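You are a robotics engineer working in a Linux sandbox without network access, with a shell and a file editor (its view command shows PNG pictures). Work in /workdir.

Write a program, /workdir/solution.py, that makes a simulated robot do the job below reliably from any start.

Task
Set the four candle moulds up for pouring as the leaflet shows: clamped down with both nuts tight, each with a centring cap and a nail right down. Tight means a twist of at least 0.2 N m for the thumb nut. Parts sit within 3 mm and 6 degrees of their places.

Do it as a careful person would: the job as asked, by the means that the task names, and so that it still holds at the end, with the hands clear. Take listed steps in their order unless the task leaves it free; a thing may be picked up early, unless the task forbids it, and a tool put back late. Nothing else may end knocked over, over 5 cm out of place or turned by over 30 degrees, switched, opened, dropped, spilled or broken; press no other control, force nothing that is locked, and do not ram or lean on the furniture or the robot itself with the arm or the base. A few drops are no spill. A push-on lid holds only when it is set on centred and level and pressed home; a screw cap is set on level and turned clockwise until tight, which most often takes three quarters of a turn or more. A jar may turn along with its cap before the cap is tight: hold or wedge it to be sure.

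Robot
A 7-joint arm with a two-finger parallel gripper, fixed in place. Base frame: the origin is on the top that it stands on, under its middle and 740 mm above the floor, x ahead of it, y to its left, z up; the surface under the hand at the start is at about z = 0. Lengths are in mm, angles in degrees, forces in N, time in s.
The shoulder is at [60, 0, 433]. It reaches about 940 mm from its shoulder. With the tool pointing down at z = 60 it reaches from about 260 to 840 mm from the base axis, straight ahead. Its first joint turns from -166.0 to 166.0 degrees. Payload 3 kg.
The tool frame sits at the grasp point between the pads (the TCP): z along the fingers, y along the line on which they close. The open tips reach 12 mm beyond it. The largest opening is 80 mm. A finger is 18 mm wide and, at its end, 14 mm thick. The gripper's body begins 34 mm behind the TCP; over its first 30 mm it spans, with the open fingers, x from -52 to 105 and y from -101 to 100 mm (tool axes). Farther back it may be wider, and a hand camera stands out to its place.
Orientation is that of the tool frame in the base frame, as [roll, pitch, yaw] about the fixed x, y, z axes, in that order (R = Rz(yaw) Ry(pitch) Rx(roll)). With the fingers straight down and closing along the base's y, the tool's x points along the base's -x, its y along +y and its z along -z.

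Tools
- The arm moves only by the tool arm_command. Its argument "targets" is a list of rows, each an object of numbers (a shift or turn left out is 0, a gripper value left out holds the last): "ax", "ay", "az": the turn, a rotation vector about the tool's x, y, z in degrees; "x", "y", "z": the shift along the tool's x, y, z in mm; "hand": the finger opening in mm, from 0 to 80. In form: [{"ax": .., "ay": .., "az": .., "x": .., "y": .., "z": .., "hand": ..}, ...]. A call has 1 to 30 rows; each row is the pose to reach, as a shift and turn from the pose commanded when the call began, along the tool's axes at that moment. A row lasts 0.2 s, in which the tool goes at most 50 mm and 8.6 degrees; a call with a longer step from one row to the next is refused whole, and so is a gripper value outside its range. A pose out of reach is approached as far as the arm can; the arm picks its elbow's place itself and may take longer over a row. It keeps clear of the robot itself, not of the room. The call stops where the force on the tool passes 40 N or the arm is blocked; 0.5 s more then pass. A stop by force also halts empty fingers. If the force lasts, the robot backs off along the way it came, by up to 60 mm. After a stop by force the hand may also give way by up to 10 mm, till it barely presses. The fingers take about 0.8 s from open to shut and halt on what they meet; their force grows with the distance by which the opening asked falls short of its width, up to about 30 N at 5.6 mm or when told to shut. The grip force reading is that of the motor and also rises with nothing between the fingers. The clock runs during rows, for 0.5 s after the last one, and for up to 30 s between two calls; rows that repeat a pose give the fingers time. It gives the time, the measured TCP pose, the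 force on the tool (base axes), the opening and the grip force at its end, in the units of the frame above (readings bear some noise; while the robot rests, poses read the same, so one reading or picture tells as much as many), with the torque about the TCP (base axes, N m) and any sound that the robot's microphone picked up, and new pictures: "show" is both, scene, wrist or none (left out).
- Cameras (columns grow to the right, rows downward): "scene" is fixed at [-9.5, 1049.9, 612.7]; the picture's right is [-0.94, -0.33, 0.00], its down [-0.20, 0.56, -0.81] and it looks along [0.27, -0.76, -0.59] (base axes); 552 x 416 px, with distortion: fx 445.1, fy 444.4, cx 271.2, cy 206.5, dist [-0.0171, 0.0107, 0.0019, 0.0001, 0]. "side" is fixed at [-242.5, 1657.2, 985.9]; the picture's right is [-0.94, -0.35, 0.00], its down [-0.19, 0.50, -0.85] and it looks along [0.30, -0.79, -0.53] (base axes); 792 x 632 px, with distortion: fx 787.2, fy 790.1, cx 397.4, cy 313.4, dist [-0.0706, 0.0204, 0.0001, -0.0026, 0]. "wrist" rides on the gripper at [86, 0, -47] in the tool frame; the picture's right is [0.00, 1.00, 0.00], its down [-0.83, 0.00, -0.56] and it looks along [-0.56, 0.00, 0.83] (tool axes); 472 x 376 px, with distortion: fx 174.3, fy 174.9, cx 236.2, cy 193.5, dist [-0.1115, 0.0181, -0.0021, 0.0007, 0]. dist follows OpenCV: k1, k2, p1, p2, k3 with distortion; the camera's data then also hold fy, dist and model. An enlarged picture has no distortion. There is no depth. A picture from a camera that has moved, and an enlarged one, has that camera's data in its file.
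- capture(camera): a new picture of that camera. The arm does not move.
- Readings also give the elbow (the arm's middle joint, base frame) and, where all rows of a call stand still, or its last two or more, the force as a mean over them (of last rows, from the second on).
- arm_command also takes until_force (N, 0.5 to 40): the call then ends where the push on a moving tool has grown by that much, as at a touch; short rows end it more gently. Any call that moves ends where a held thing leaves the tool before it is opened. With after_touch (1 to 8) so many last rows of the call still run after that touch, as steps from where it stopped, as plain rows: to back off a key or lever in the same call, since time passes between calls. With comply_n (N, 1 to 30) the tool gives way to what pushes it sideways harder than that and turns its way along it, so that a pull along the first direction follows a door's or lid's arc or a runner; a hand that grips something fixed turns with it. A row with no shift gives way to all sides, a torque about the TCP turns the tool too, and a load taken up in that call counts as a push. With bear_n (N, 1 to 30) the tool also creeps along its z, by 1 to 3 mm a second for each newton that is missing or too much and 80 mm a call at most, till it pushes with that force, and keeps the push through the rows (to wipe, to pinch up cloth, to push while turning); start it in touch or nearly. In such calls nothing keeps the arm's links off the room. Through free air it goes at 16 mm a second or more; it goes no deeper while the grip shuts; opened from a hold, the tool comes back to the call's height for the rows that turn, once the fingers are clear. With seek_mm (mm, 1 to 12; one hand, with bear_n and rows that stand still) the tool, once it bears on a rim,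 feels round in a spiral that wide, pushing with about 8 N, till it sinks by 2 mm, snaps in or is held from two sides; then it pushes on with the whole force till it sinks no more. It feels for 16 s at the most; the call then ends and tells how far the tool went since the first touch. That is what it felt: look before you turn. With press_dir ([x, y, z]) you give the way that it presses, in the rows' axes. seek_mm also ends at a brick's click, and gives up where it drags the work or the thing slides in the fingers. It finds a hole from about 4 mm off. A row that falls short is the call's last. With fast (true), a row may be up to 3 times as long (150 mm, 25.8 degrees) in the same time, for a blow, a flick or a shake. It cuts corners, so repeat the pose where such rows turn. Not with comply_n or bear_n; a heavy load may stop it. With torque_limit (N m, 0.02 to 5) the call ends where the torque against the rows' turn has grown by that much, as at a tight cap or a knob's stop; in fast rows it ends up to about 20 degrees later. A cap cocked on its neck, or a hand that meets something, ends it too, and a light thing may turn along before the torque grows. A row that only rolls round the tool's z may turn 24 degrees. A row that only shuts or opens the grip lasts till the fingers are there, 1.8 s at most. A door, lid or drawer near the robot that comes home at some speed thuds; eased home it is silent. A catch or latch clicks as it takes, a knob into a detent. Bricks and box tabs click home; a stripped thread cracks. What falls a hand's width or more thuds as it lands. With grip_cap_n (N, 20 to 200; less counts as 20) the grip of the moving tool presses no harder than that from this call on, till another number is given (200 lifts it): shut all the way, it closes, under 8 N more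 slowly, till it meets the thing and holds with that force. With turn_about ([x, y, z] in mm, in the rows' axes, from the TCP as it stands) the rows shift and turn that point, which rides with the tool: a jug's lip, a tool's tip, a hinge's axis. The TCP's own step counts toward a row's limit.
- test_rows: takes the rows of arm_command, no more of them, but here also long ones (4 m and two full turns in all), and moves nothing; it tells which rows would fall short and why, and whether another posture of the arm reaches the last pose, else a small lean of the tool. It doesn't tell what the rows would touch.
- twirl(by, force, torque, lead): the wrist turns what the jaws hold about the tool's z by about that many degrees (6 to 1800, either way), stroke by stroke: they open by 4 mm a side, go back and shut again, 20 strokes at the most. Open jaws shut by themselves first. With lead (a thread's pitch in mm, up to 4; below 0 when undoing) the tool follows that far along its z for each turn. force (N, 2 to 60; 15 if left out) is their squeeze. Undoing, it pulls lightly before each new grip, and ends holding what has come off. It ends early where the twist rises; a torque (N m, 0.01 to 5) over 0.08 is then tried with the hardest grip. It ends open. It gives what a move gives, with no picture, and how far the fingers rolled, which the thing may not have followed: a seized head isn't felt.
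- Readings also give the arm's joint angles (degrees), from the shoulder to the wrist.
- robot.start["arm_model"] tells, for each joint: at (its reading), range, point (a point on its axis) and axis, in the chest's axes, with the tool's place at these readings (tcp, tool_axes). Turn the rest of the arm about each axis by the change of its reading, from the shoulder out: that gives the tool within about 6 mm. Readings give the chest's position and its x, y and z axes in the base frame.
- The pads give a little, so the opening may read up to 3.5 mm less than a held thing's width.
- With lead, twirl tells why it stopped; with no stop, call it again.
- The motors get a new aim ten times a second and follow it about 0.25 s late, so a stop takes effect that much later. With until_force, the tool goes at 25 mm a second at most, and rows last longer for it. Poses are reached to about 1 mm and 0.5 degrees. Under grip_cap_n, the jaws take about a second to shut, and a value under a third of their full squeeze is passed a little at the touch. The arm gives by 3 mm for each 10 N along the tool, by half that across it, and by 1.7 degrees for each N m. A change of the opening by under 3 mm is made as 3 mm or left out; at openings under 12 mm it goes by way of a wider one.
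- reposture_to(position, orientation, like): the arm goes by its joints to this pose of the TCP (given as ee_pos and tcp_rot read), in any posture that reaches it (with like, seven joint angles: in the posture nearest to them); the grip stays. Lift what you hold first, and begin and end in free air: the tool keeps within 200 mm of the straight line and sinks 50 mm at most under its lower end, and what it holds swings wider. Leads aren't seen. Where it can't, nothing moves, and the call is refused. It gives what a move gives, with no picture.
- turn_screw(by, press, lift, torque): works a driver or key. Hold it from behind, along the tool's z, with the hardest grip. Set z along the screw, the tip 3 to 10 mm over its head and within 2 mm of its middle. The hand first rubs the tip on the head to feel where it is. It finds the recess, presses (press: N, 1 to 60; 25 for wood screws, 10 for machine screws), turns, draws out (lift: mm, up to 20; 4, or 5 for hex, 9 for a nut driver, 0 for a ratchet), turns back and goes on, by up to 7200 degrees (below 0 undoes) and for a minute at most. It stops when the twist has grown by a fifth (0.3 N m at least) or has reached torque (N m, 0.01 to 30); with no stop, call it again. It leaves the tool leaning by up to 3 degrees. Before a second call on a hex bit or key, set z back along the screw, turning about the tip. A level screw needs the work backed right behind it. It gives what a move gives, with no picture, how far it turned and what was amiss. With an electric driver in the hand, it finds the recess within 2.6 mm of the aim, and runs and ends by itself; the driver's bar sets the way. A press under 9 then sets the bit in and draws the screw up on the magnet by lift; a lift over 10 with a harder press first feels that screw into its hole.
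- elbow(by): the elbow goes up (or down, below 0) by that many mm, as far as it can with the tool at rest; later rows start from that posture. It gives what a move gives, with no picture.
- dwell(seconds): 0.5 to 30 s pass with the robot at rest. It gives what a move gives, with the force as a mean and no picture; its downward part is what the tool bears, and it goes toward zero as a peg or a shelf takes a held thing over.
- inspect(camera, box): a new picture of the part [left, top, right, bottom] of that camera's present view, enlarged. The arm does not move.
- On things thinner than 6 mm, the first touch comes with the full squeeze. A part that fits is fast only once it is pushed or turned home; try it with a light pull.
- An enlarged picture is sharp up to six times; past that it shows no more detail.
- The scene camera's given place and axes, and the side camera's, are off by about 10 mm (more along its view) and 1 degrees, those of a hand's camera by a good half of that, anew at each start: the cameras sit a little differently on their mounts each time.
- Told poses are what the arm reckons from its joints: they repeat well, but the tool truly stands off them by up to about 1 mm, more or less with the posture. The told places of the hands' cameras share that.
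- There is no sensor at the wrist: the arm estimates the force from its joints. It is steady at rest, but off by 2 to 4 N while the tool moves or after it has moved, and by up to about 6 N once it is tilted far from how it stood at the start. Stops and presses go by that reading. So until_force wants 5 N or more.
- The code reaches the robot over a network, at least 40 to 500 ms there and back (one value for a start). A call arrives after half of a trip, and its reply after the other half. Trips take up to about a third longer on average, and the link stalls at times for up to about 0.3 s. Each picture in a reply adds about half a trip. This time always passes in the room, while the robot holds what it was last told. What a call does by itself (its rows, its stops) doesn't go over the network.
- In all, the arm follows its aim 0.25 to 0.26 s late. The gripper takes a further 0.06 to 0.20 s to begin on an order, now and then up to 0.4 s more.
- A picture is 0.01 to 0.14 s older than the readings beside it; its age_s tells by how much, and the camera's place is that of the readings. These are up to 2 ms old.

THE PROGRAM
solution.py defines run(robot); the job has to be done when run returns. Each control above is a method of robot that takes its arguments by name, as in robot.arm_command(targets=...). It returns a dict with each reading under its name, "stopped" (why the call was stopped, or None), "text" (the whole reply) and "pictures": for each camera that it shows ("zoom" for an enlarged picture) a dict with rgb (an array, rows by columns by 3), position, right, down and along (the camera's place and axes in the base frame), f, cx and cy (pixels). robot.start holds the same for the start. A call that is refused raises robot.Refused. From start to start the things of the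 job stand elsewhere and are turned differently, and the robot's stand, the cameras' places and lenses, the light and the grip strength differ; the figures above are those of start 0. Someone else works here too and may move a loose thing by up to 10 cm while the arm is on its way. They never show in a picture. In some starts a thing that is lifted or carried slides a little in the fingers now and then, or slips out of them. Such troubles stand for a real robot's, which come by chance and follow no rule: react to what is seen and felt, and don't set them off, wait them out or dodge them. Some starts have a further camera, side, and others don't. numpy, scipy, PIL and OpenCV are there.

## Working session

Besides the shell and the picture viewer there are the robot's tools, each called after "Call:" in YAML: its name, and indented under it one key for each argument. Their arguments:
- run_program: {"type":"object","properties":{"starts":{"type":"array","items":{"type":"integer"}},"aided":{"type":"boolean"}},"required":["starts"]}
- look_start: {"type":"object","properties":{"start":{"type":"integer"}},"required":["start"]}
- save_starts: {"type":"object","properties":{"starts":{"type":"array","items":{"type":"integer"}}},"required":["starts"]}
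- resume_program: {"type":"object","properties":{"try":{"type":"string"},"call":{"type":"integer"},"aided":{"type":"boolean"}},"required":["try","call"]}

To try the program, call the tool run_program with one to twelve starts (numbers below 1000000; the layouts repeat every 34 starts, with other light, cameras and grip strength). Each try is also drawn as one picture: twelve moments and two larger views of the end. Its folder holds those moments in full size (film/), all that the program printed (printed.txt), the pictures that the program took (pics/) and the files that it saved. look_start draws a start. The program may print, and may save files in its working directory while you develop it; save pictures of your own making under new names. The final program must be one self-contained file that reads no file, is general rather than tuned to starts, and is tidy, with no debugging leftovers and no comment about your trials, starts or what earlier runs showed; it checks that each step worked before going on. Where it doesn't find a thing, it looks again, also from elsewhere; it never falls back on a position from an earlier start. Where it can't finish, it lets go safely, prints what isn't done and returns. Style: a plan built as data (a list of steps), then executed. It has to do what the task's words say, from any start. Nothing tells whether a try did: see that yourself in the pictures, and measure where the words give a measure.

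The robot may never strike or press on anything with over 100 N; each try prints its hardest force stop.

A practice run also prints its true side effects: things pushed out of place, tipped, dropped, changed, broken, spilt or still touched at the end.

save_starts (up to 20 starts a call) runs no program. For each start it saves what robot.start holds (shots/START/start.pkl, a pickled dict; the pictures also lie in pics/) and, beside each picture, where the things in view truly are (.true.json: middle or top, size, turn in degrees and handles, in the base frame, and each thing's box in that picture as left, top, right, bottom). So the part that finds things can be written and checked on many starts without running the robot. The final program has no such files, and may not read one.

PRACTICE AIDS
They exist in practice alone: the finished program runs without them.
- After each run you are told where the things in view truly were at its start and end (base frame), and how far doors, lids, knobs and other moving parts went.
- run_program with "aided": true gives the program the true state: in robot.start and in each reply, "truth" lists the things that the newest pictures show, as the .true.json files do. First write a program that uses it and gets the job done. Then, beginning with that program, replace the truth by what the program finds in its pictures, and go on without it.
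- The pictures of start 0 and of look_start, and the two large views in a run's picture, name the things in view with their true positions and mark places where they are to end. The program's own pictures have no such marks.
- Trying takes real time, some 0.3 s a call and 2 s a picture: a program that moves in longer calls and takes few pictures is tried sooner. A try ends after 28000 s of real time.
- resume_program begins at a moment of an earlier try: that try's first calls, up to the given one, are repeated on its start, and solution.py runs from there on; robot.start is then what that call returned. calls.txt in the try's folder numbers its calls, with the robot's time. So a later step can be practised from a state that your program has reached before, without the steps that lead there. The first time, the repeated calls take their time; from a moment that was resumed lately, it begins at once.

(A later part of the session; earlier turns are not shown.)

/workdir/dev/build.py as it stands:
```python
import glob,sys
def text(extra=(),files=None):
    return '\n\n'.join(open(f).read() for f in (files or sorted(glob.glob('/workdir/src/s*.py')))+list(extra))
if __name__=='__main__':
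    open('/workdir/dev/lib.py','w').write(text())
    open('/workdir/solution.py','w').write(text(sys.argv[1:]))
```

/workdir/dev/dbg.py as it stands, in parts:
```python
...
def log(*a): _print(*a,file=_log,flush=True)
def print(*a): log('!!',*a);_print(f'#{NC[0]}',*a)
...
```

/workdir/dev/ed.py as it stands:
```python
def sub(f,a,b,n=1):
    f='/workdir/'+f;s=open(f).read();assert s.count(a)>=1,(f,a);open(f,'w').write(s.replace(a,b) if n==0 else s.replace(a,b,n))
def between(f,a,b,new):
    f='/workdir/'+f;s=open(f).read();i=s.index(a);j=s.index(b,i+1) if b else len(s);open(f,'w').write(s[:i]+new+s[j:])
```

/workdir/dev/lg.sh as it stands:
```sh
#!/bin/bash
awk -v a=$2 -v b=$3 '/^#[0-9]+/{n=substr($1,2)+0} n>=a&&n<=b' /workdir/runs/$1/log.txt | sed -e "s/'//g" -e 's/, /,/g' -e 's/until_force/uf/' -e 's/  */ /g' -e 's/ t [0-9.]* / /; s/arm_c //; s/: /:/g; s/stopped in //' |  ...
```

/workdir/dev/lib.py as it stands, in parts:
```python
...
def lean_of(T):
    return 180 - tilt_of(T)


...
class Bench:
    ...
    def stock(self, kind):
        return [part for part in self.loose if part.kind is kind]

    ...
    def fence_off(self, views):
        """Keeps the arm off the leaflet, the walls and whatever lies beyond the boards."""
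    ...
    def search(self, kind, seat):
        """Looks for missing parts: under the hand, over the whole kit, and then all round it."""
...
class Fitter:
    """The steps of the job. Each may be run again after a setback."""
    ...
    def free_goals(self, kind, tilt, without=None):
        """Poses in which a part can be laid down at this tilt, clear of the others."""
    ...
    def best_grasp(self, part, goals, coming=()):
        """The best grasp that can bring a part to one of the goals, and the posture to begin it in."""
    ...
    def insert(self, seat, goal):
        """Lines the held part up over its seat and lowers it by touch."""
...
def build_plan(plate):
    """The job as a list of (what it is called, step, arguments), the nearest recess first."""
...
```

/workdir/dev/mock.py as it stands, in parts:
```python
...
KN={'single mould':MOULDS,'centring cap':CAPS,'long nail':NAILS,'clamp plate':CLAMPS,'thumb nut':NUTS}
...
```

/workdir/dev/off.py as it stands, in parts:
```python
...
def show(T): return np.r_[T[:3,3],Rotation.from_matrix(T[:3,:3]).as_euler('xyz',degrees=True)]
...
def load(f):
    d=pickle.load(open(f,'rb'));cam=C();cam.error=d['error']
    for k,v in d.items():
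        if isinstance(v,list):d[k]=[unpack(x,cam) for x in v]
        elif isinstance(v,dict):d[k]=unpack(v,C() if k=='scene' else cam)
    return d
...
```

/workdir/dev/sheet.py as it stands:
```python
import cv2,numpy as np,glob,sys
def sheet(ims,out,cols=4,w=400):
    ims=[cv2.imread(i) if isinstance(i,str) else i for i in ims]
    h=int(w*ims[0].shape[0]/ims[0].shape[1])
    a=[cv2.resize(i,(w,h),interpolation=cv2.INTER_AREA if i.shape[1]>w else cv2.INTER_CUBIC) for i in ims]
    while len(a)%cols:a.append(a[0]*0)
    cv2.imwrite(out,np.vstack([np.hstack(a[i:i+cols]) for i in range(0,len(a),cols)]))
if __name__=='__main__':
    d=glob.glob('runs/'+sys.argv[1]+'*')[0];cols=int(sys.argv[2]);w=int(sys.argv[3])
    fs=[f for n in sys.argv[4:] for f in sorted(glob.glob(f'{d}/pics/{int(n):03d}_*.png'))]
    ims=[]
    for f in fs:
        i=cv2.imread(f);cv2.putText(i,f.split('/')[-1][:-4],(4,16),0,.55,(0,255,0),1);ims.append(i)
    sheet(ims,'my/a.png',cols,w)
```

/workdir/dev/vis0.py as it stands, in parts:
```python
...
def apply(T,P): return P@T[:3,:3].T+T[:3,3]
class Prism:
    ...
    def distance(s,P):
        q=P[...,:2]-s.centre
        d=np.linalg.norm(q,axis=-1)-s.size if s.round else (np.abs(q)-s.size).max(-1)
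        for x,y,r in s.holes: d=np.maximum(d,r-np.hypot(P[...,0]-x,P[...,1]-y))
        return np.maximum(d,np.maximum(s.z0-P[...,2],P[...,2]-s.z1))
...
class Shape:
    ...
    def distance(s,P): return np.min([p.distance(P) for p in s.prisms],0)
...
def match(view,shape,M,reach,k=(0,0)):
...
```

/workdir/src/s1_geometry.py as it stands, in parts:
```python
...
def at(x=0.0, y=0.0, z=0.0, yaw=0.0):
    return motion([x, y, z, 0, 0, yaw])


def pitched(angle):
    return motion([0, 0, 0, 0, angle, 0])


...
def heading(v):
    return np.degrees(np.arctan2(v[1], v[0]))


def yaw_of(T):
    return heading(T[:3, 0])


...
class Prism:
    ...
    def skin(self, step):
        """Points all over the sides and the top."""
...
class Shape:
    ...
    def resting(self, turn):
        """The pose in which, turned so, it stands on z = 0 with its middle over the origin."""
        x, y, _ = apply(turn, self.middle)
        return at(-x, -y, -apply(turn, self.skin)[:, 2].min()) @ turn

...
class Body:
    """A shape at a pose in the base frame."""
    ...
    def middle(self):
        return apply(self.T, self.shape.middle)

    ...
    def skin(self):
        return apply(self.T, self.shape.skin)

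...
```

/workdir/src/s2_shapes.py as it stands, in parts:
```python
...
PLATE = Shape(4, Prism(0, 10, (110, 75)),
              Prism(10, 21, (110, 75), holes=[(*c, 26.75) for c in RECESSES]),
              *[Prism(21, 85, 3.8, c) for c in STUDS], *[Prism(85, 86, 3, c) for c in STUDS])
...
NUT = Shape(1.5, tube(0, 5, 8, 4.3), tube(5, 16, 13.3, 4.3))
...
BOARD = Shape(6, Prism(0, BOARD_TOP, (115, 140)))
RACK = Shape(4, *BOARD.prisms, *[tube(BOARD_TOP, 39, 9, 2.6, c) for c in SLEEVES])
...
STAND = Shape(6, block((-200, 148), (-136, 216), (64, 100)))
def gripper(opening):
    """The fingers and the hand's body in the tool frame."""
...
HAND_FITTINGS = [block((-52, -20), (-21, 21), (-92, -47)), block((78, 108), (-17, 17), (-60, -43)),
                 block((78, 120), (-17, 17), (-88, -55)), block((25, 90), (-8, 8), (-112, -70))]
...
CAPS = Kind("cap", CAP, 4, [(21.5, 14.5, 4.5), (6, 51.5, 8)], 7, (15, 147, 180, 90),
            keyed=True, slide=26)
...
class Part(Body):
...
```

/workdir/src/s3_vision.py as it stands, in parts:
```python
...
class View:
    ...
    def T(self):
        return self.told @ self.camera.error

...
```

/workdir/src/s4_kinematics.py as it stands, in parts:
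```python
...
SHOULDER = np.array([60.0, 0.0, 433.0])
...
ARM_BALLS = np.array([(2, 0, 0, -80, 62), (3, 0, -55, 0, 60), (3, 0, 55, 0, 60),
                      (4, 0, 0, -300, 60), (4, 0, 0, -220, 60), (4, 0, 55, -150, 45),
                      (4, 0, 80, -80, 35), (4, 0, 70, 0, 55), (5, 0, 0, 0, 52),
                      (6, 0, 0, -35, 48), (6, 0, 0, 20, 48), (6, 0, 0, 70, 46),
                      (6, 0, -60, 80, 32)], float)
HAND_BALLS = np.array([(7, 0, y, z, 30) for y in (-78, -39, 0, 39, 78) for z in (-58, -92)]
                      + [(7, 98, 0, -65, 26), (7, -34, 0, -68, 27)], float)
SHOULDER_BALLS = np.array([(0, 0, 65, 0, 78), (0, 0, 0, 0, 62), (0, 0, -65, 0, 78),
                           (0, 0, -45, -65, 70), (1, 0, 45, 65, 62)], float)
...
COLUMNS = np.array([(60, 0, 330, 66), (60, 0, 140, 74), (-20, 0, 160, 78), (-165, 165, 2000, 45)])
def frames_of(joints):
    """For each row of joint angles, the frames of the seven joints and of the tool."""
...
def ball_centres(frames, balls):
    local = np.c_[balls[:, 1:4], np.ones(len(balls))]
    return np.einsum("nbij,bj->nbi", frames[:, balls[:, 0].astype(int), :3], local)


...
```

```bash
cd /workdir && dev/lg.sh 018_start46 44 60 200; echo; dev/lg.sh 018_start51 80 95 200; echo; dev/lg.sh 018_start36 100 135 150
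```

```text
#45 {uf:9,to:[-17,0,63,0,0,0]} [382.7,88.1,75.9] F [0.7,1.4,2.0] w 58.1 0.2 [5,26,7,153,-12,16,10] 
#46 {to:[0,0,0,0,0,0,0]} [382.8,88.1,76.0] F [0.7,1.3,2.1] w 44.1 26.1 [6,26,6,153,-12,16,10] 
#47 {to:[31,0,-115,0,0,0]} [382.6,87.6,195.4] F [0.8,0.7,-2.1] w 44.1 26.0 [0,1,14,158,0,36,2] 
#48 repos {dq:2} [207.1,214.7,195.0] F [2.1,0.6,-3.5] w 44.1 25.7 [26,-11,35,171,9,33,-12] 
 sight_load #49 0.84 [-0.2 0.3 0.2 0.1 -0.1 -0. ] [206.5 214.1 127.8 0.1 -0.1 48.1]
 sight_assembly #49 0.91 [-0.3 0. -0.1 0. 0. -0.1] [241.6 252.7 -0.1 0. 0. 92.8]
#50 {uf:9,to:[-23,0,86,0,0,0]} [207.5,214.5,106.4] F [1.9,0.8,0.9] w 44.1 26.3 [26,17,20,165,-40,16,22] 
 sight_load #51 0.86 [ 0.2 0.3 -0.5 0. 0.1 -0. ] [206.8 214.1 38.7 -0. -0.1 48. ]
 sight_assembly #51 0.88 [ 0.2 -0. 0.4 0. 0. 0.1] [241.8 252.9 0.4 0. 0. 92.9]
#52 {uf:9,to:[-3,0,12,0,0,0]} [207.3,214.5,93.9] F [1.4,-1.5,-0.7] w 44.1 25.7 [29,21,16,164,-44,15,26] 
#53 {uf:7,to:[-5,0,18,0,0,0]} [207.4,214.5,84.4] F [1.6,-1.7,-0.2] w 44.5 25.6 [31,23,13,162,-47,14,28] row 6:touch 
#54 {uf:15,to:[-2,0,9,0,0,0]} [207.5,214.8,77.3] F [1.9,0.4,1.0] w 44.5 26.1 [33,25,11,161,-49,13,30] row 4:the force on the tool passed its limit at 40 N (the readings are from after the stop) 
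#55 {to:[0,0,0,0,0,0,54]} [207.5,214.7,77.3] F [2.1,0.2,0.5] w 54.2 0.0 [33,25,11,161,-49,13,30] 
#56 {to:[12,0,-43,0,0,0]} [207.6,214.2,121.9] F [2.5,-1.0,-2.2] w 54.2 0.0 [21,13,26,167,-32,18,17] 
 let_go #57 0.87 [ 0.5 -0. -0.1 0.1 0. -0. ] [207.2 214. 9.9 0.1 -0. 47.9]
== fit mould 2 #57
 grasp mould [384. 6. 43.] tilt 0 24 7s (lean 14,[0.7,0.4,67.4,-180.0,-15.0,-150.0],44.5,0.0,1.5)
#58 {to:[5,0,-19,0,0,0]} [207.2,213.8,141.5] F [3.8,1.7,-1.6] w 54.2 0.1 [16,7,34,169,-20,21,8] 
#59 repos {dq:0} [384.9,6.2,141.8] F [1.1,1.4,-1.9] w 54.2 0.0 [-3,11,4,158,-16,25,-9] 
#60 {to:[0,0,0,0,0,0,58]} [384.9,6.4,141.8] F [1.1,1.4,-1.9] w 57.3 0.0 [-3,11,4,158,-17,25,-9] 
 sight #61 0.90 [-0.3 -0.1 -0.1 -0. 0. 0. ] [383.8 6.4 9.1 0.1 -0. -4.1]

#81 {uf:9,to:[-16,0,63,0,0,0]} [300.9,-102.2,76.7] F [-0.7,-1.4,0.8] w 57.4 0.1 [12,27,-19,160,52,14,-42] 
#82 {to:[0,0,0,0,0,0,0]} [301.2,-101.9,76.8] F [-1.2,-1.7,0.6] w 44.2 25.9 [12,27,-19,160,52,14,-42] 
#83 {to:[30,0,-115,0,0,0]} [301.5,-102.3,196.2] F [0.5,-0.7,-4.9] w 44.2 25.9 [32,-16,-63,170,-30,37,15] 
#84 repos {dq:1} [220.7,212.0,195.7] F [-0.7,-1.8,-4.7] w 44.2 26.5 [76,-9,-27,170,-2,33,14] 
 sight_load #85 0.81 [-0.2 -0.3 -0.4 0.2 -0.2 0. ] [220. 211.5 127.9 0.2 -0.2 51.8]
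 sight_assembly #85 0.85 [ 0.7 0.1 -0.5 0. 0. -0.4] [251.3 169.6 -0.5 0. 0. 81.3]
#86 {uf:9,to:[-24,1,86,0,0,0]} [220.5,212.6,106.6] F [-0.5,-1.6,-0.7] w 44.2 25.5 [73,17,-13,164,37,16,-13] 
 sight_load #87 0.82 [ 0.4 0. 0. -0. 0.1 -0. ] [220.1 212.3 38.8 0.2 -0.1 51.2]
 sight_assembly #87 0.70 [-0.3 0.1 0.2 0. 0. 0.2] [251.2 169.5 0.2 0. 0. 81.5]
#88 {uf:9,to:[-3,0,13,0,0,0]} [220.5,212.6,93.2] F [-0.6,-1.0,0.3] w 44.2 26.2 [70,20,-9,163,40,15,-16] 
#89 {uf:7,to:[-5,0,18,0,0,0]} [220.3,212.4,85.2] F [0.2,-2.0,-0.3] w 44.2 25.5 [68,22,-7,162,42,13,-18] row 5:the force on the tool passed its limit at 40 N (the readings are from after the stop) 
#90 {uf:15,to:[-3,0,10,0,0,0]} [219.9,212.3,77.5] F [-3.7,-2.7,12.0] w 44.2 25.9 [67,24,-5,161,44,12,-19] 
#91 {to:[0,0,0,0,0,0,54]} [219.9,212.2,77.5] F [-0.7,-1.7,-0.5] w 54.1 0.0 [67,24,-5,161,44,12,-19] 
#92 {to:[12,0,-43,0,0,0]} [219.6,212.1,119.8] F [-0.7,0.6,-3.1] w 54.1 0.0 [75,13,-16,166,31,19,-8] 
 let_go #93 0.83 [-0.5 0.1 -0.2 0. -0.1 -0. ] [219.6 211.7 9.8 -0. -0. 51.5]
== fit mould 4 #93
 grasp mould [311. -20. 43.] tilt 0 24 13s (lean 14,[0.8,0.0,67.4,180.0,-15.0,180.0],44.5,0.0,2.4)
#94 {to:[6,0,-21,0,0,0]} [220.5,212.1,141.5] F [-1.6,1.3,-2.1] w 54.1 0.0 [78,7,-22,168,21,22,-1] 
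#95 repos {dq:0} [311.1,-21.0,142.6] F [-2.5,-0.1,-1.8] w 54.1 0.0 [48,7,-46,170,18,20,-14] 

#104 repos {dq:0} [220.8,296.0,260.1] F [-0.2,-0.5,-0.3] w 80.1 0.1 [75,-13,-10,161,-23,42,-41] 
 cand mould #108 8 1 8s 0.29 [210 237 105] 0; 0.00 [274 222 38] 0; 0.00 [202 229 43] 0; 0.00 [214 298 37] 1; 0.00 [280 282 44] 2;
 cand mould #108 8 4 38s 0.00 [274 222 38] 0; 0.00 [202 229 43] 0; 0.00 [212 306 12] 16; 0.00 [289 295 11] 18;
#109 repos {dq:1} [294.1,524.4,261.6] F [-0.2,1.2,-0.6] w 80.1 0.0 [72,18,-7,122,3,40,70] 
#114 repos {dq:1} [339.8,500.9,261.7] F [-1.3,0.5,0.5] w 80.1 0.0 [54,18,6,122,-3,40,-70] 
 cand mould #118 8 1 7s 0.21 [248 569 42] 1; 0.21 [312 553 42] 1; 0.20 [296 519 75] 0; 0.00 [273 217 41] 0; 0.00 [280 568 42] 1;
 cand mould #118 8 4 35s 0.00 [273 217 41] 0; 0.00 [207 486 5] 85; 0.00 [256 515 16] 88; 0.00 [207 539 9] 90; 0.00 [272 510 45] 91;
#119 repos {dq:3} [359.0,-102.6,240.7] F [0.6,3.0,-0.1] w 80.1 0.1 [-34,-5,6,156,25,55,23] 
#124 repos {dq:3} [360.3,99.2,240.7] F [0.4,1.4,-1.3] w 80.1 0.1 [9,-5,19,156,-23,54,-25] 
 cand mould #128 8 1 7s 0.87 [401 75 44] 0; 0.22 [246 -75 43] 1; 0.21 [248 73 46] 0; 0.19 [247 -12 43] 0; 0.00 [278 217 42] 1;
 grasp mould [401. 75. 44.] tilt 0 24 9s (lean 7,[0.3,0.3,66.5,-180.0,-8.0,-135.0],44.5,0.0,1.4)
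#129 repos {dq:0} [401.0,75.1,140.6] F [-0.7,-0.1,-0.3] w 80.1 0.0 [0,13,10,158,-20,17,-11] 
#130 {to:[0,0,0,0,0,0,58]} [400.9,75.2,140.7] F [-0.7,-0.1,-0.2] w 58.1 0.1 [0,13,10,158,-21,17,-11] 
 sight #131 0.88 [-0.6 -0.5 -0.7 -0. -0.1 0. ] [400.2 74.3 9.7 0.2 -0.2 -4.1]
#132 {uf:9,to:[-8,0,65,0,0,0]} [400.3,74.5,76.0] F [-1.5,-0.3,0.2] w 58.1 0.1 [9,27,-1,154,-31,7,-2] 
#133 {to:[0,0,0,0,0,0,0]} [400.4,74.2,76.2] F [-1.8,-0.7,0.2] w 44.0 39.1 [9,27,-1,154,-31,7,-3] 
#134 {to:[16,0,-117,0,0,0]} [399.4,73.9,194.1] F [-0.1,1.6,-3.0] w 44.0 39.0 [-2,0,15,161,-9,26,-20] 
#135 repos {dq:1} [276.6,220.9,194.1] F [0.0,0.4,-0.8] w 44.0 38.9 [16,-5,32,167,4,25,-9] 
 sight_load #136 0.81 [ 0.9 0.2 -0.6 -0.4 0.2 0. ] [276.9 220.6 127. -0.7 -0.1 7.4]
 sight_assembly #136 0.82 [-0.4 -0.1 0.4 0. 0. -0. ] [244.4 261.6 0.4 0. 0. 82.3]
```

```bash
cd /workdir && dev/lg.sh 018_start36 137 182 120 | grep -v 'uf:9\|^#1[56]' ; python3 - <<'E'
import glob,re,collections
C=collections.Counter()
for f in glob.glob('/workdir/runs/01[5-8]*/log.txt'):
    for blk in open(f).read().split('\n== ')[1:]:
        if blk.startswith('fit'): C[blk.split()[1],blk.count("'until_force': 7"),blk.count("'until_force': 15")]+=1
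print(sorted(C.items()))
E
```

```text
 sight_load #138 0.81 [-0.5 0.1 0.1 -0. -0. 0. ] [276.2 219.8 39.3 -0.1 -0.3 7.4]
 sight_assembly #138 0.80 [-0.6 -1. 1.2 0. 0. 0.1] [243.8 260.5 1.2 0. 0. 82.4]
#140 {uf:7,to:[-3,0,19,0,0,0]} [275.8,218.4,88.0] F [-0.5,0.9,-1.0] w 44.0 38.9 [32,23,4,160,-39,6,23] row 5:touch 
#141 {to:[1,0,-6,0,0,0]} [275.8,218.5,94.1] F [-0.5,0.6,-1.4] w 44.0 38.7 [30,22,6,161,-38,7,22] 
#143 {uf:7,to:[-3,0,19,0,0,0]} [276.7,219.6,84.7] F [2.3,0.4,0.0] w 44.0 38.8 [31,24,5,159,-38,6,22] row 6:touch 
#144 {uf:15,to:[0,0,9,0,0,0]} [277.1,220.0,84.7] F [1.2,2.2,0.1] w 44.0 39.0 [31,24,5,159,-38,6,22] row 4:touch 
#145 {uf:15,to:[0,0,9,0,0,0]} [276.8,219.2,84.5] F [-0.4,3.0,-0.6] w 44.2 38.9 [32,24,4,160,-39,5,22] row 4:touch 
#146 {uf:15,to:[0,0,9,0,0,0]} [276.7,219.9,84.3] F [1.1,0.6,0.2] w 44.0 38.6 [33,24,3,159,-39,5,23] row 4:touch 
#147 {to:[1,0,-10,0,0,0]} [276.4,219.0,94.1] F [-0.6,2.0,-2.5] w 44.0 38.7 [30,22,6,160,-38,7,21] 
#149 {uf:7,to:[-3,0,19,0,0,0]} [276.2,217.1,88.8] F [-1.6,0.6,-0.8] w 44.0 38.9 [30,23,5,160,-38,6,21] row 5:touch 
!! fit mould 2:the mould stopped 9 mm above its seat
 sight_load #165 0.83 [ 0.4 -0. 0.2 1.1 5.3 -0. ] [270. 218.1 128.7 -2.9 4.5 -22.7]
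 sight_assembly #165 0.85 [-0.4 0.9 0.5 0. 0. -0.3] [244.1 261.6 0.5 0. 0. 82.1]
 sight_load #167 0.78 [-0.1 0. 0.3 -0.1 0. 0. ] [275.4 220.5 39.5 0.2 0.2 -23.1]
 sight_assembly #167 0.76 [0. 0.2 0.7 0. 0. 0.1] [244.1 261.8 0.7 0. 0. 82.2]
#170 {uf:15,to:[0,0,10,0,0,0]} [274.8,219.3,76.6] F [-0.8,2.3,2.1] w 44.2 38.8 [44,27,11,161,38,-7,-7] row 4:touch 
#171 {to:[0,0,0,0,0,0,54]} [274.8,219.3,76.6] F [-2.0,2.1,1.9] w 54.1 0.0 [43,27,11,161,38,-7,-7] 
#172 {to:[2,-1,-45,0,0,0]} [275.2,219.7,121.7] F [-1.0,0.9,-0.6] w 54.1 0.0 [58,15,-4,165,35,3,-3] 
 let_go #173 0.86 [-0.3 -0.4 -0.2 0.1 -0.1 -0. ] [275.5 219.7 9.8 0.1 -0.1 -22.8]
== fit mould 3 #173
 grasp mould [320. 80. 45.] tilt 0 24 8s (lean 14,[0.8,0.2,67.4,-180.0,-15.0,-165.0],44.5,0.0,1.8)
#174 {to:[0,0,-19,0,0,0]} [275.6,219.6,141.3] F [-1.0,0.1,-0.3] w 54.1 0.2 [68,10,-14,167,28,7,3] 
#175 repos {dq:0} [320.4,79.3,142.3] F [-0.2,2.0,-1.0] w 54.1 0.0 [52,8,-30,167,15,22,-9] 
#176 {to:[0,0,0,0,0,0,58]} [320.4,79.3,142.2] F [-0.1,1.5,-1.6] w 57.2 0.0 [52,8,-31,167,15,22,-9] 
 sight #177 0.84 [-0.1 -0.5 -0.5 -0.2 -0.3 0. ] [319.8 79.2 10.3 0.1 -0.3 0.1]
#179 {to:[0,0,0,0,0,0,0]} [320.2,79.2,77.4] F [-0.6,1.4,0.5] w 44.0 38.8 [36,24,-10,161,38,12,-26] 
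#180 {to:[30,0,-114,0,0,0]} [319.8,78.8,195.6] F [-2.1,1.6,-2.0] w 44.0 39.1 [50,-9,-36,169,-10,34,8] 
#181 repos {dq:4} [212.4,304.1,195.5] F [0.3,0.2,-1.2] w 44.0 39.2 [74,2,-10,157,-7,36,-12] 
 sight_load #182 0.83 [ 0.5 0.5 -1.2 -0.5 -0. 0. ] [212.2 303.7 126.9 -0.3 0. 67.3]
 sight_assembly #182 0.90 [-0.8 -0.4 0.4 0. 0. 0.4] [244.5 261.1 0.4 0. 0. 82.6]
[(('cap', 0, 0), 1), (('cap', 1, 0), 28), (('cap', 1, 1), 2), (('clamp', 1, 0), 8), (('clamp', 1, 1), 1), (('mould', 0, 0), 2), (('mould', 1, 0), 29), (('mould', 1, 1), 2), (('mould', 1, 2), 1), (('mould', 2, 0), 4), (('mould', 2, 1), 1), (('mould', 6, 0), 1), (('mould', 7, 7), 1), (('nail', 0, 0), 1), (('nail', 1, 0), 24), (('nail', 1, 1), 2), (('nail', 1, 3), 1), (('nut', 0, 0), 1), (('nut', 1, 0), 13), (('nut', 1, 1), 1), (('nut', 2, 0), 1), (('nut', 4, 0), 1), (('nut', 6, 0), 1)]
```

```bash
cd /workdir && grep -n '^!!\|grasp cap\|^== make\|^== fit cap' runs/018_start55/log.txt | cut -c1-220 | head -30; grep -n 'blocked\|robot.s body' runs/018_start55/log.txt | head -4 | cut -c1-420
```

```text
132:== make room round the plate #125
133:   grasp cap [187.  75.  21.] tilt 0 48 7s ('lean 45', [-25.7, 4.7, 27.1, 180.0, -45.0, 75.0], 14.5, -26.0, '12.3')
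316:== fit cap 1 #289
317:   grasp cap [281. -89.  21.] tilt 0 2 21s ('lean 25', [0.6, -1.1, 27.2, 180.0, -25.0, 120.0], 14.5, 0.0, '3.1')
336:== fit cap 2 #305
337:   grasp cap [186. -88.  22.] tilt 0 2 5s ('lean 44', [0.6, -2.1, 27.1, 180.0, -45.0, 105.0], 14.5, 0.0, '4.6')
355:== fit cap 3 #320
356:   grasp cap [187.  75.  21.] tilt 0 2 5s ('lean 45', [-25.7, 4.7, 27.1, 180.0, -45.0, 75.0], 14.5, -26.0, '12.7')
370:!! fit cap 3: the hand met something on its way down
371:   grasp cap [187.  75.  21.] tilt 0 2 6s ('lean 45', [-25.7, 4.7, 27.1, 180.0, -45.0, 75.0], 14.5, -26.0, '16.8')
379:!! fit cap 3: the arm fell short: None
380:   grasp cap [187.  75.  21.] tilt 0 2 5s ('lean 45', [-25.7, 4.7, 27.1, 180.0, -45.0, 75.0], 14.5, -26.0, '16.6')
387:!! fit cap 3: the arm fell short: None
388:   grasp cap [187.  75.  21.] tilt 0 2 5s ('lean 45', [-25.7, 4.7, 27.1, 180.0, -45.0, 75.0], 14.5, -26.0, '16.6')
395:!! fit cap 3: the arm fell short: None
396:   grasp cap [187.  75.  21.] tilt 0 2 5s ('lean 45', [-25.7, 4.7, 27.1, 180.0, -45.0, 75.0], 14.5, -26.0, '16.6')
403:!! fit cap 3: the arm fell short: None
404:   grasp cap [187.  75.  21.] tilt 0 2 5s ('lean 45', [-25.7, 4.7, 27.1, 180.0, -45.0, 75.0], 14.5, -26.0, '16.6')
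411:!! fit cap 3: the arm fell short: None
412:   grasp cap [187.  75.  21.] tilt 0 2 5s ('lean 45', [-25.7, 4.7, 27.1, 180.0, -45.0, 75.0], 14.5, -26.0, '16.6')
419:!! fit cap 3: the arm fell short: None
420:   grasp cap [187.  75.  21.] tilt 0 2 4s ('lean 45', [-25.7, 4.7, 27.1, 180.0, -45.0, 75.0], 14.5, -26.0, '16.6')
427:!! fit cap 3: the arm fell short: None
429:!! Not done: fit cap 3, fit cap 4, fit nail 1, fit nail 2, fit nail 3, fit nail 4, press nail 1 home, press nail 2 home, press nail 3 home, press nail 4 home, check the set-up
361:#325 arm_c {'until_force': 9, 'to': [-75, 1, 75, 0, 0, 0]} t 1015.9 [181.7, 49.6, 89.6] F [-0.8, 0.9, 2.4] w 80.0 0.1 [54, 30, -32, 164, 56, 50, -24]  stopped in row 13: the arm was blocked (arm near the robot's body) 
362:#326 arm_c {'to': [38, 0, -38, 0, 0, 0]} t 1017.3 [181.5, 49.0, 135.4] F [0.0, 1.9, 1.0] w 80.0 0.0 [61, 16, -45, 170, 41, 50, -13]   ["out of reach, approached as far as the arm can: row 3 (row 3: the arm would meet the robot's body; short by 8.0 mm and 0.0 degrees)"]
363:#327 arm_c {'to': [6, 0, -5, 0, 0, 0]} t 1018.5 [181.7, 49.0, 135.2] F [0.0, 1.8, 1.1] w 80.0 0.1 [61, 16, -45, 170, 41, 51, -13]   ["out of reach, approached as far as the arm can: row 1 (row 1: the arm would meet the robot's body; short by 8.0 mm and 0.0 degrees)"]
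378:#346 arm_c {'to': [-5, -68, -8, -2, -13, 21]} t 1057.0 [176.4, 86.2, 152.6] F [-1.2, 2.2, 1.6] w 80.0 0.1 [87, 26, -61, 166, 51, 69, -27]   ["out of reach, approached as far as the arm can: row 4 (row 4: the arm would meet the robot's body; short by 9.0 mm and 3.0 degrees)"]
```

```bash
cd /workdir && export OMP_NUM_THREADS=1 OPENBLAS_NUM_THREADS=1 && cat > dev/z1.py <<'E'
from off import *
import re
def detail(q):
    fr=frames_of(np.array(q,float));balls=np.vstack([ARM_BALLS,HAND_BALLS]);c=ball_centres(fr,balls)[0];r=balls[:,4]
    out=[]
    for k,(x,y,top,R) in enumerate(COLUMNS):
        g=np.hypot(norm(c[:,:2]-(x,y),axis=1),np.maximum(c[:,2]-top,0))-R-r;out+=[(round(g[i]),f'col{k}',int(i),c[i].round().tolist()) for i in np.argsort(g)[:3]]
    for k,(s,R) in enumerate(zip(ball_centres(fr,SHOULDER_BALLS)[0],SHOULDER_BALLS[:,4])):
        g=norm(c-s,axis=1)-R-r;out+=[(round(g[i]),f'sh{k}',int(i),c[i].round().tolist()) for i in np.argsort(g)[:2]]
    g=STAND.distance(c)-r;out+=[(round(g[i]),'stand',int(i),c[i].round().tolist()) for i in np.argsort(g)[:2]]
    return sorted(out)[:5]
if __name__=='__main__':
  for q in ([54,30,-32,164,56,50,-24],[61,16,-45,170,41,50,-13],[87,26,-61,166,51,69,-27],[98,43,-69,168,64,76,-29]):
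    print(q,show(frames_of(np.array(q,float))[0,7]).round(),*detail(q),sep='\n  ')
E
cd dev && python3 z1.py; cd ..; dev/lg.sh 018_start55 321 325 250; python3 - <<'E'
import cv2
im=cv2.imread('/workdir/shots/21/pics/000_scene.png');print(im.shape)
import json;print([(t['name'],t['centre']) for t in json.load(open('/workdir/shots/21/pics/000_scene.true.json'))['things'] if t['name']!='long nail'])
cv2.imwrite('/workdir/my/a.png',cv2.resize(im,None,fx=1.6,fy=1.6))
E
```

```text
[54, 30, -32, 164, 56, 50, -24]
  [ 185.   53.   90. -180.  -45.  165.]
  (26, 'stand', 13, [204.0, -33.0, 131.0])
  (27, 'col0', 23, [163.0, 59.0, 205.0])
  (35, 'col1', 23, [163.0, 59.0, 205.0])
  (36, 'stand', 15, [214.0, 4.0, 131.0])
  (44, 'col1', 13, [204.0, -33.0, 131.0])
[61, 16, -45, 170, 41, 50, -13]
  [ 186.   48.  134. -180.  -44.  164.]
  (24, 'col0', 23, [162.0, 55.0, 249.0])
  (46, 'stand', 13, [204.0, -38.0, 176.0])
  (46, 'stand', 15, [215.0, 0.0, 176.0])
  (50, 'col1', 13, [204.0, -38.0, 176.0])
  (53, 'col0', 13, [204.0, -38.0, 176.0])
[87, 26, -61, 166, 51, 69, -27]
  [ 174.   84.  152.  168.  -51. -178.]
  (32, 'col0', 23, [162.0, 70.0, 268.0])
  (40, 'sh3', 23, [162.0, 70.0, 268.0])
  (47, 'stand', 13, [208.0, -3.0, 177.0])
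  (49, 'col1', 13, [208.0, -3.0, 177.0])
  (52, 'col0', 13, [208.0, -3.0, 177.0])
[98, 43, -69, 168, 64, 76, -29]
  [ 178.   48.  143. -179.  -45.  163.]
  (19, 'col0', 23, [156.0, 55.0, 258.0])
  (35, 'sh3', 23, [156.0, 55.0, 258.0])
  (45, 'col1', 13, [196.0, -38.0, 185.0])
  (46, 'col0', 13, [196.0, -38.0, 185.0])
  (50, 'col1', 15, [207.0, -1.0, 184.0])
#321 repos {dq:1} [239.2,113.4,149.1] F [-1.1,1.8,2.2] w 25.0 0.1 [43,14,-18,157,23,57,4] 
#322 repos {dq:3} [181.9,49.3,143.7] F [0.9,3.0,2.8] w 25.0 0.1 [64,13,-49,171,38,51,-10] 
#323 {to:[0,0,0,0,0,0,80]} [182.2,49.4,143.6] F [1.1,3.3,2.7] w 79.9 0.1 [64,13,-49,171,38,51,-10] 
 sight #324 0.85 [-0.5 -0.4 -0.3 0.2 -0.3 0.1] [186.4 74.6 9.6 0.1 0.3 89.5]
#325 {uf:9,to:[-75,1,75,0,0,0]} [181.7,49.6,89.6] F [-0.8,0.9,2.4] w 80.0 0.1 [54,30,-32,164,56,50,-24] row 13:the arm was blocked (arm near the robots body) 
(416, 552, 3)
[('cooling plate', [257.0, 261.0, 43.0]), ('single mould', [286.0, 90.0, 43.0]), ('centring cap', [187.0, 76.0, 21.0]), ('single mould', [282.0, -6.0, 43.0]), ('centring cap', [187.0, -6.0, 21.0]), ('single mould', [377.0, 76.0, 43.0]), ('centring cap', [187.0, -88.0, 21.0]), ('single mould', [377.0, -6.0, 43.0]), ('centring cap', [282.0, -88.0, 21.0]), ('clamp plate', [425.0, 571.0, 25.0]), ('thumb nut', [167.0, 590.0, 13.0]), ('thumb nut', [199.0, 469.0, 17.0])]
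```

View /workdir/my/a.png

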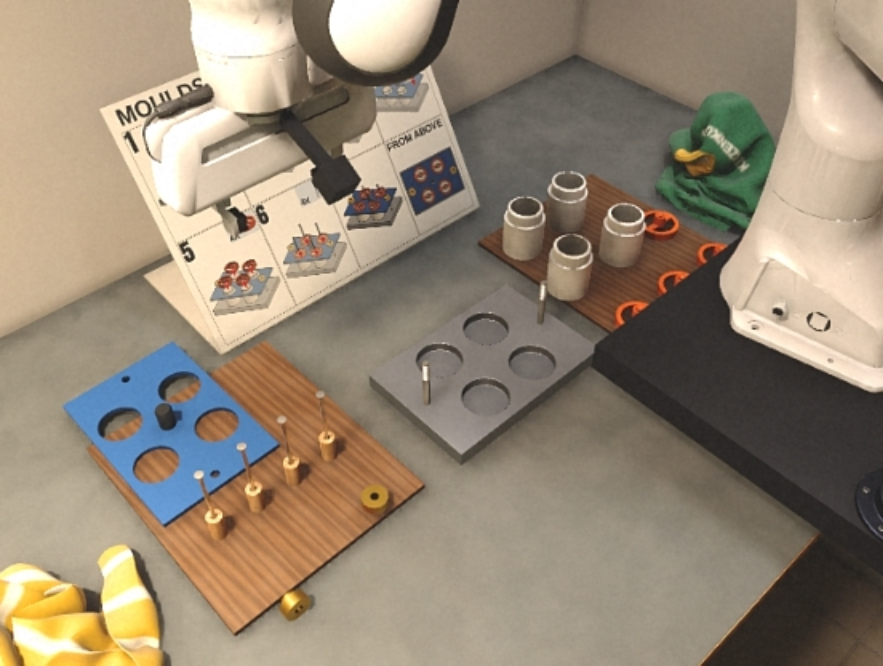

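```bash
cd /workdir && export OMP_NUM_THREADS=1 OPENBLAS_NUM_THREADS=1 && cat > dev/z2.py <<'E'
from z1 import *
Q=[];B=[]
for f in glob.glob('/workdir/runs/*/log.txt'):
    for l in open(f):
        m=re.search(r' w \S+ \S+ (\[[-\d, ]+\])',l)
        if m:
            q=eval(m[1])
            if len(q)==7:(B if "robot's body" in l or 'blocked' in l else Q).append((q,f[14:-8],l[:5]))
q=np.array([x[0] for x in Q],float);fr=frames_of(q);balls=np.vstack([ARM_BALLS,HAND_BALLS]);c=ball_centres(fr,balls);r=balls[:,4]
print(len(q))
for k,(x,y,top,R) in enumerate(COLUMNS[:2]):
    g=np.hypot(norm(c[...,:2]-(x,y),axis=2),np.maximum(c[...,2]-top,0))-R-r
    print('col',k,g.min(0).round().astype(int))
    if k==0:
        for i in np.argsort(g[:,23])[:30:3]:print(round(g[i,23]),Q[i],c[i,23].round())
sh=ball_centres(fr,SHOULDER_BALLS)
for k in range(5):print('sh',k,(norm(c-sh[:,k:k+1],axis=2)-SHOULDER_BALLS[k,4]-r).min(0).round().astype(int))
seen=[]
for b in B:
    if not any(abs(np.array(b[0])-s).max()<6 for s in seen):seen.append(np.array(b[0]));print(b,[d[:3] for d in detail(b[0])[:3]])
E
cd dev && python3 z2.py
```

```text
2998
col 0 [145 222 231 214 156 119  68  29  88  61  61  63  52  24  31  56  66  61  76  60  60  35  35  22  38]
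22 ([-42, -13, 92, 162, -143, -31, 106], '016_start12', '#1381') [137.  84. 286.]
35 ([97, -18, -65, 160, 146, -31, -143], '016_start12', '#1038') [182.  33. 310.]
43 ([76, 61, -67, 170, 68, 65, -68], '015_start1', '#293 ') [ 124. -118.  253.]
45 ([23, 11, -26, 167, 22, 49, -5], '018_start37', '#365 ') [196.  14. 257.]
46 ([-29, 34, 41, 163, -114, 24, 74], '016_start6', '#242 ') [172.  81. 152.]
48 ([6, 10, -1, 166, -8, 49, -1], '018_start36', '#447 ') [200.  -6. 259.]
49 ([-30, 38, 45, 163, -114, 29, 83], '018_start36', '#370 ') [153. 106. 149.]
51 ([7, 36, -2, 157, -11, 31, 2], '018_start36', '#451 ') [203.  -5. 152.]
52 ([-18, 8, 1, 170, -31, 46, -1], '018_start55', '#307 ') [170. -93. 259.]
52 ([-15, 12, 37, 170, -90, 7, 71], '018_start36', '#371 ') [154. 109. 205.]
col 1 [271 311 331 326 267 231 172  91 125 137  99  74  67  29  43  51  67  60  75  52  57  41  47  36  40]
sh 0 [105 181 180 135  75  29   0  13  44  19  10  22  26  77  46  95  68  83  61  75  52  66  45  51  58]
sh 1 [112 209 209 175 121  66  40  52  99  73  90  97  91 125 101 145 130 144 128 133 116 126 101  89 116]
sh 2 [105 180 180 128  64  25  -1   8  24  17  26  43  34  77  52  90  67  98  78 101  77  78  63  35  92]
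sh 3 [127 203 219 174 111  89  44  20  49  48  43  49  34  56  41  75  62  91  80  76  56  58  34   5  71]
sh 4 [ 53 136 135 105  59  24  29  70 104  55  67  93 101 157 125 173 144 162 138 157 131 125 126 132 138]
([54, 30, -32, 164, 56, 50, -24], '018_start55', '#325 ') [(26, 'stand', 13), (27, 'col0', 23), (35, 'col1', 23)]
([61, 16, -45, 170, 41, 50, -13], '018_start55', '#326 ') [(24, 'col0', 23), (46, 'stand', 13), (46, 'stand', 15)]
([87, 26, -61, 166, 51, 69, -27], '018_start55', '#346 ') [(32, 'col0', 23), (40, 'sh3', 23), (47, 'stand', 13)]
([83, 0, -76, 163, -90, 5, 52], '016_start11', '#83 r') [(2, 'sh2', 6), (19, 'sh2', 7), (39, 'sh3', 7)]
([74, -1, -63, 165, -95, 3, 27], '017_start11', '#3 ar') [(-2, 'sh2', 6), (15, 'sh2', 7), (31, 'sh3', 7)]
([68, -1, -54, 166, -91, 1, 12], '017_start11', '#5 ar') [(1, 'sh2', 6), (17, 'sh2', 7), (29, 'sh3', 7)]
```

```bash
cd /workdir && export OMP_NUM_THREADS=1 OPENBLAS_NUM_THREADS=1 && cat > dev/z3.py <<'E'
import io,contextlib
with contextlib.redirect_stdout(io.StringIO()):from z2 import *
cam=np.vstack([p.skin(4) for p in HAND_FITTINGS[1:3]]);hand=np.vstack([p.skin(6) for p in gripper(50)[6:]+HAND_FITTINGS[:1]])
def rad(q,P):
    p=apply(frames_of(np.array(q,float))[0,7],P);d=np.hypot(norm(p[:,:2]-(60,0),axis=1),np.maximum(p[:,2]-433,0));return round(d.min()),round(p[d.argmin(),2])
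for b in B[:3]+[b for b in B if b[2]=='#346 ']:print('blocked',b,rad(b[0],cam),rad(b[0],hand))
for P in cam,hand:
    R=[(rad(x[0],P),x) for x in Q if x[0][3]>150]
    for r_ in sorted(R)[:8]:print(r_)
E
cd dev && python3 z3.py
```

```text
blocked ([54, 30, -32, 164, 56, 50, -24], '018_start55', '#325 ') (91, 197) (117, 128)
blocked ([61, 16, -45, 170, 41, 50, -13], '018_start55', '#326 ') (88, 258) (118, 173)
blocked ([61, 16, -45, 170, 41, 51, -13], '018_start55', '#327 ') (87, 243) (115, 174)
blocked ([87, 26, -61, 166, 51, 69, -27], '018_start55', '#346 ') (95, 277) (116, 176)
((85, 280), ([-42, -13, 92, 162, -143, -31, 106], '016_start12', '#1381'))
((88, 250), ([64, 13, -49, 171, 38, 51, -10], '018_start55', '#322 '))
((88, 250), ([64, 13, -49, 171, 38, 51, -10], '018_start55', '#323 '))
((102, 332), ([97, -18, -65, 160, 146, -31, -143], '016_start12', '#1038'))
((104, 332), ([97, -18, -64, 160, 145, -31, -141], '016_start12', '#1297'))
((107, 145), ([14, 38, -11, 156, 41, 38, -20], '018_start37', '#369 '))
((107, 264), ([22, 7, -27, 168, 18, 52, -2], '018_start37', '#370 '))
((108, 160), ([14, 38, -11, 156, 41, 37, -20], '018_start37', '#368 '))
((86, 201), ([-4, 24, 47, 158, 142, -21, -63], '016_start6', '#352 '))
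((93, 194), ([-20, 5, 24, 172, 45, 46, 6], '018_start36', '#419 '))
((95, 263), ([25, 12, -19, 160, -143, -24, 9], '016_start12', '#1379'))
((95, 269), ([26, 11, -19, 160, -144, -25, 11], '016_start12', '#1378'))
((96, 176), ([35, 30, 3, 163, 109, -13, 51], '012_start0', '#427 '))
((97, 74), ([10, 41, 0, 154, 47, 44, -12], '018_start46', '#119 '))
((97, 74), ([10, 41, 0, 154, 47, 44, -12], '018_start46', '#120 '))
((97, 77), ([-21, 39, 21, 160, 48, 23, -6], '018_start36', '#417 '))
```

```bash
cd /workdir && export OMP_NUM_THREADS=1 OPENBLAS_NUM_THREADS=1 && python3 - <<'E'
import sys;sys.path.insert(0,'dev')
from ed import *
sub('src/s4_kinematics.py','(7, 98, 0, -65, 26)','(7, 98, 0, -65, 48)')
E
python3 dev/build.py dev/dbg.py && cat > dev/z4.py <<'E'
from mock import *
import mock
def world(k):
    r=R(k);f=Fitter(r);b=f.bench;t=json.load(open(f'shots/{k}/pics/000_scene.true.json'))['things']
    N=[x for x in t if x['name']=='long nail'];c=np.mean([n['centre'] for n in N],0);rack=at(c[0],c[1],0,N[0]['yaw'])@at(y=46)
    Cs=[x for x in t if x['name']=='centring cap'];y=np.median([x['yaw'] for x in Cs])
    mid=np.median([apply(at(*x['centre'][:2],0,y),o) for x,o in zip(Cs,[(82,100,0),(0,100,0),(-82,100,0),(-82,5,0)])],0)
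    b.boards=[Body(RACK,rack),Body(BOARD,at(*mid,y))];b.fence_off([])
    for x in t:
        if x['name']=='cooling plate':b.plate=Body(PLATE,at(*x['centre'][:2],0,x['yaw']))
        elif x['tilt']>5:b.loose.append(Part(KN[x['name']],at(*x['centre'][:2],0,yaw_of(rack)-90+(k%5-2)*5)@NUT.resting(pitched(x['tilt']))))
        else:b.loose.append(Part(KN[x['name']],at(*x['centre'][:2],x['foot_top_z'][0],x['yaw'])))
    return r,f
def advance(f,upto):
    b=f.bench
    for name,step,a in build_plan(b.plate):
        if name==upto:return a
        if step is Fitter.fit and a[0].name not in b.fitted:
            s=a[0];p=max(b.stock(s.kind),key=lambda p:norm(p.middle-SHOULDER));b.loose.remove(p);b.fitted[s.name]=Part(s.kind,b.plate.T@s.T)
def tell(p,part):
    return p and f'{p[0].cost:.1f} lean{lean_of(p[0].T):.0f} cam{heading(p[0].T[:3,0]):.0f}/{p[0].T[2,0]:.1f} w{p[0].width:.0f} s{p[0].aside:.0f} {p[1].round().astype(int)}'
if __name__=='__main__':
  for k in map(int,sys.argv[1:]):
    r,f=world(k);b=f.bench
    for stage in ('make room round the plate','fit cap 1'):
        advance(f,stage)
        for cap in b.stock(CAPS):
            if norm((cap.middle-SHOULDER)[:2])<200:
                if stage[0]=='f' and b.plate.distance(cap.skin).min()>100:continue
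                print(k,stage[:4],cap.middle[:2].round(),tell(f.best_grasp(cap,f.free_goals(CAPS,0,cap)),cap),flush=True)
E
(timeout 560 python3 dev/z4.py 21 0 13 > /tmp/a.txt 2>&1 &) ; timeout 560 python3 dev/z4.py 12 15 29 > /tmp/b.txt 2>&1; sleep 10; cat /tmp/a.txt /tmp/b.txt
```

```text
21 make [187.  76.] 8.9 lean25 cam0/-0.4 w14 s0 [  34   28  -23  154 -146  -29  -23]
21 make [187.  -6.] 9.4 lean25 cam0/-0.4 w14 s0 [-30  30  35 157 147 -28  39]
21 make [187. -88.] 7.0 lean45 cam-165/0.7 w14 s0 [-17   8   0 170 -31  46  -1]
21 fit  [187.  76.] None
0 make [200. 100.] 4.5 lean45 cam164/0.7 w14 s0 [ 25  10  -6 168  34  48   1]
0 make [198.  18.] 8.4 lean15 cam-1/-0.3 w14 s0 [  28   22  -34  162 -144  -18  -41]
13 make [200. 128.] 8.0 lean8 cam16/-0.1 w14 s0 [  53   19  -27  159 -140  -15  -29]
13 make [201.  46.] 7.3 lean15 cam1/-0.3 w14 s0 [  31   22  -29  160 -145  -19  -33]
13 make [202. -36.] 7.4 lean15 cam1/-0.3 w14 s0 [-29  22  30 161 145 -19  35]
13 fit  [200. 128.] 11.6 lean55 cam151/0.8 w14 s-26 [ 15  14  -4 166  41  55  -1]
12 make [193.  84.] 9.2 lean55 cam151/0.8 w14 s0 [ 11  14  -4 166  36  56  -1]
12 make [195.   2.] 8.9 lean25 cam16/-0.4 w14 s0 [-17  30  31 156 146 -29  33]
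12 make [197. -80.] 7.0 lean45 cam-164/0.7 w14 s0 [-16   9   2 169 -29  47  -1]
12 fit  [193.  84.] None
15 make [209.  87.] 6.7 lean45 cam144/0.7 w14 s0 [ -4   9  12 170  42  45   3]
15 make [200.   6.] 8.3 lean25 cam-6/-0.4 w14 s0 [  25   31  -33  154 -147  -29  -35]
15 make [192. -76.] 8.0 lean45 cam-156/0.7 w14 s0 [-23   8  11 171 -37  47   1]
15 fit  [209.  87.] 8.6 lean55 cam144/0.8 w14 s0 [  1  15   2 165  39  55   1]
29 make [208. 106.] 4.3 lean45 cam-167/0.7 w14 s0 [ 22  12   5 163  12  50   3]
29 make [206.  24.] 7.1 lean15 cam-2/-0.3 w14 s0 [  27   22  -32  160 -145  -19  -37]
```

```bash
cd /workdir && grep -n 'left the tool' runs/*/log.txt | cut -c6-230 | sed -e "s/'//g" -e 's/, /,/g'; python3 - <<'E'
import glob,re
for f in sorted(glob.glob('/workdir/runs/*/log.txt')):
    step='';prev=None
    for l in open(f):
        if l.startswith('=='):step=l.strip()
        m=re.search(r' w (\S+) (\S+) ',l)
        if m:
            w,g=float(m[1]),float(m[2])
            if prev and prev[1]>15 and g<prev[1]*.6 and abs(w-prev[0])<1 and w>1:print(f[14:-8],step,l[:5],prev,w,g)
            prev=(w,g)
        m=re.match(r'\s+sight_load #(\d+) (\S+) \[(.*?)\]',l)
        if m and float(m[2])>.5:
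            v=[float(x) for x in m[3].split()]
            if max(map(abs,v))>2.6:print(f[14:-8],step,m[1],m[2],v)
E
```

```text
007_start0/log.txt:215:#164 arm_c {torque_limit: 0.5,to: [0.0,0.0,0.8,0.0,0.0,180.0]} t 383.1 [244.7,271.3,96.2] e [1.4,-2.9,5.2] F [-0.1,0.5,1.3] w 0.0 23.2  [-0.13,0.14,0.0] stopped in row 9: the held thin
016_start17/log.txt:64:#75 arm_c {to: [0,0,-119,0,0,0]} t 164.2 [404.8,-30.3,175.2] F [0.5,0.0,-0.8] w 0.0 17.6   stopped in row 6: the held thing left the tool 
018_start45/log.txt:40:#51 arm_c {to: [68,0,-97,0,0,0]} t 132.8 [400.7,-21.6,160.6] F [1.5,-1.9,-0.5] w 0.0 0.0 [6,16,-4,144,-15,54,-11]  stopped in row 6: the held thing left the tool 
018_start45/log.txt:131:#161 repos {dq: 34} t 398.1 [284.1,132.9,202.0] F [2.8,-3.5,-0.8] w 0.0 4.4 [0,-14,40,172,-5,33,-35]  the held thing left the tool [heard: thud]
018_start46/log.txt:245:#256 arm_c {to: [16,0,-118,0,0,0]} t 571.4 [214.0,432.2,111.2] F [-0.2,-0.7,-1.3] w 0.0 20.8 [68,27,0,146,-11,-1,-172]  stopped in row 5: the held thing left the tool 
012_start0 == fit nut 2 #275 286 0.88 [-0.7, -0.0, -3.2, 0.7, 0.5, 0.0]
015_start0 == fit nail 1 #325 334 0.85 [3.5, -0.3, -1.5, -0.0, -0.1, 0.0]
015_start0 == fit nail 2 #341 349 0.78 [3.3, 0.2, -1.9, 0.1, -0.2, -0.0]
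015_start0 == fit nail 3 #356 364 0.83 [3.2, -0.1, -1.7, 0.1, -0.7, 0.0]
015_start0 == fit nail 4 #371 379 0.73 [2.7, -0.2, -0.7, 0.1, -1.3, 0.0]
015_start1 == fit cap 4 #289 301 0.55 [-0.4, -0.5, 0.3, 0.2, -5.7, 0.5]
015_start1 == fit cap 4 #289 301 0.62 [-1.1, -0.5, -0.8, 0.4, -8.6, -0.4]
015_start1 == fit nail 1 #309 318 0.79 [3.2, 0.2, -1.2, -0.1, -0.2, -0.0]
015_start1 == fit nail 3 #341 349 0.75 [2.9, -0.2, -0.8, -0.0, -1.5, -0.0]
015_start1 == fit nail 4 #356 364 0.76 [3.3, -0.5, -1.7, -0.0, -0.8, -0.0]
016_start6 == fit nail 1 #401 414 0.64 [3.4, -0.1, -1.0, 0.2, -0.6, -0.0]
016_start6 == fit nail 2 #421 435 0.72 [3.4, 0.3, -1.8, 0.1, 2.1, -0.0]
016_start6 == fit nail 3 #445 454 0.80 [3.8, -0.1, -1.2, -0.0, -0.8, 0.0]
016_start6 == fit nail 4 #461 469 0.81 [3.1, 0.0, -0.9, -0.0, -1.4, -0.0]
018_start36 == fit mould 2 #65 165 0.83 [0.4, -0.0, 0.2, 1.1, 5.3, -0.0]
018_start36 == fit nail 1 #461 470 0.77 [2.7, 0.2, -1.4, -0.0, -0.6, -0.0]
018_start37 == fit nail 2 #395 403 0.78 [2.9, 0.3, -0.7, -0.0, -1.0, -0.0]
018_start45 == fit mould 1 #45 #71 a (51.8, 44.1) 51.8 0.0
018_start51 == fit nail 3 #435 443 0.68 [-0.4, -0.2, -2.8, 0.1, 2.8, -0.0]
018_start51 == fit nail 3 #435 445 0.74 [-1.4, -0.2, 1.0, -0.1, 3.2, 0.0]
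```

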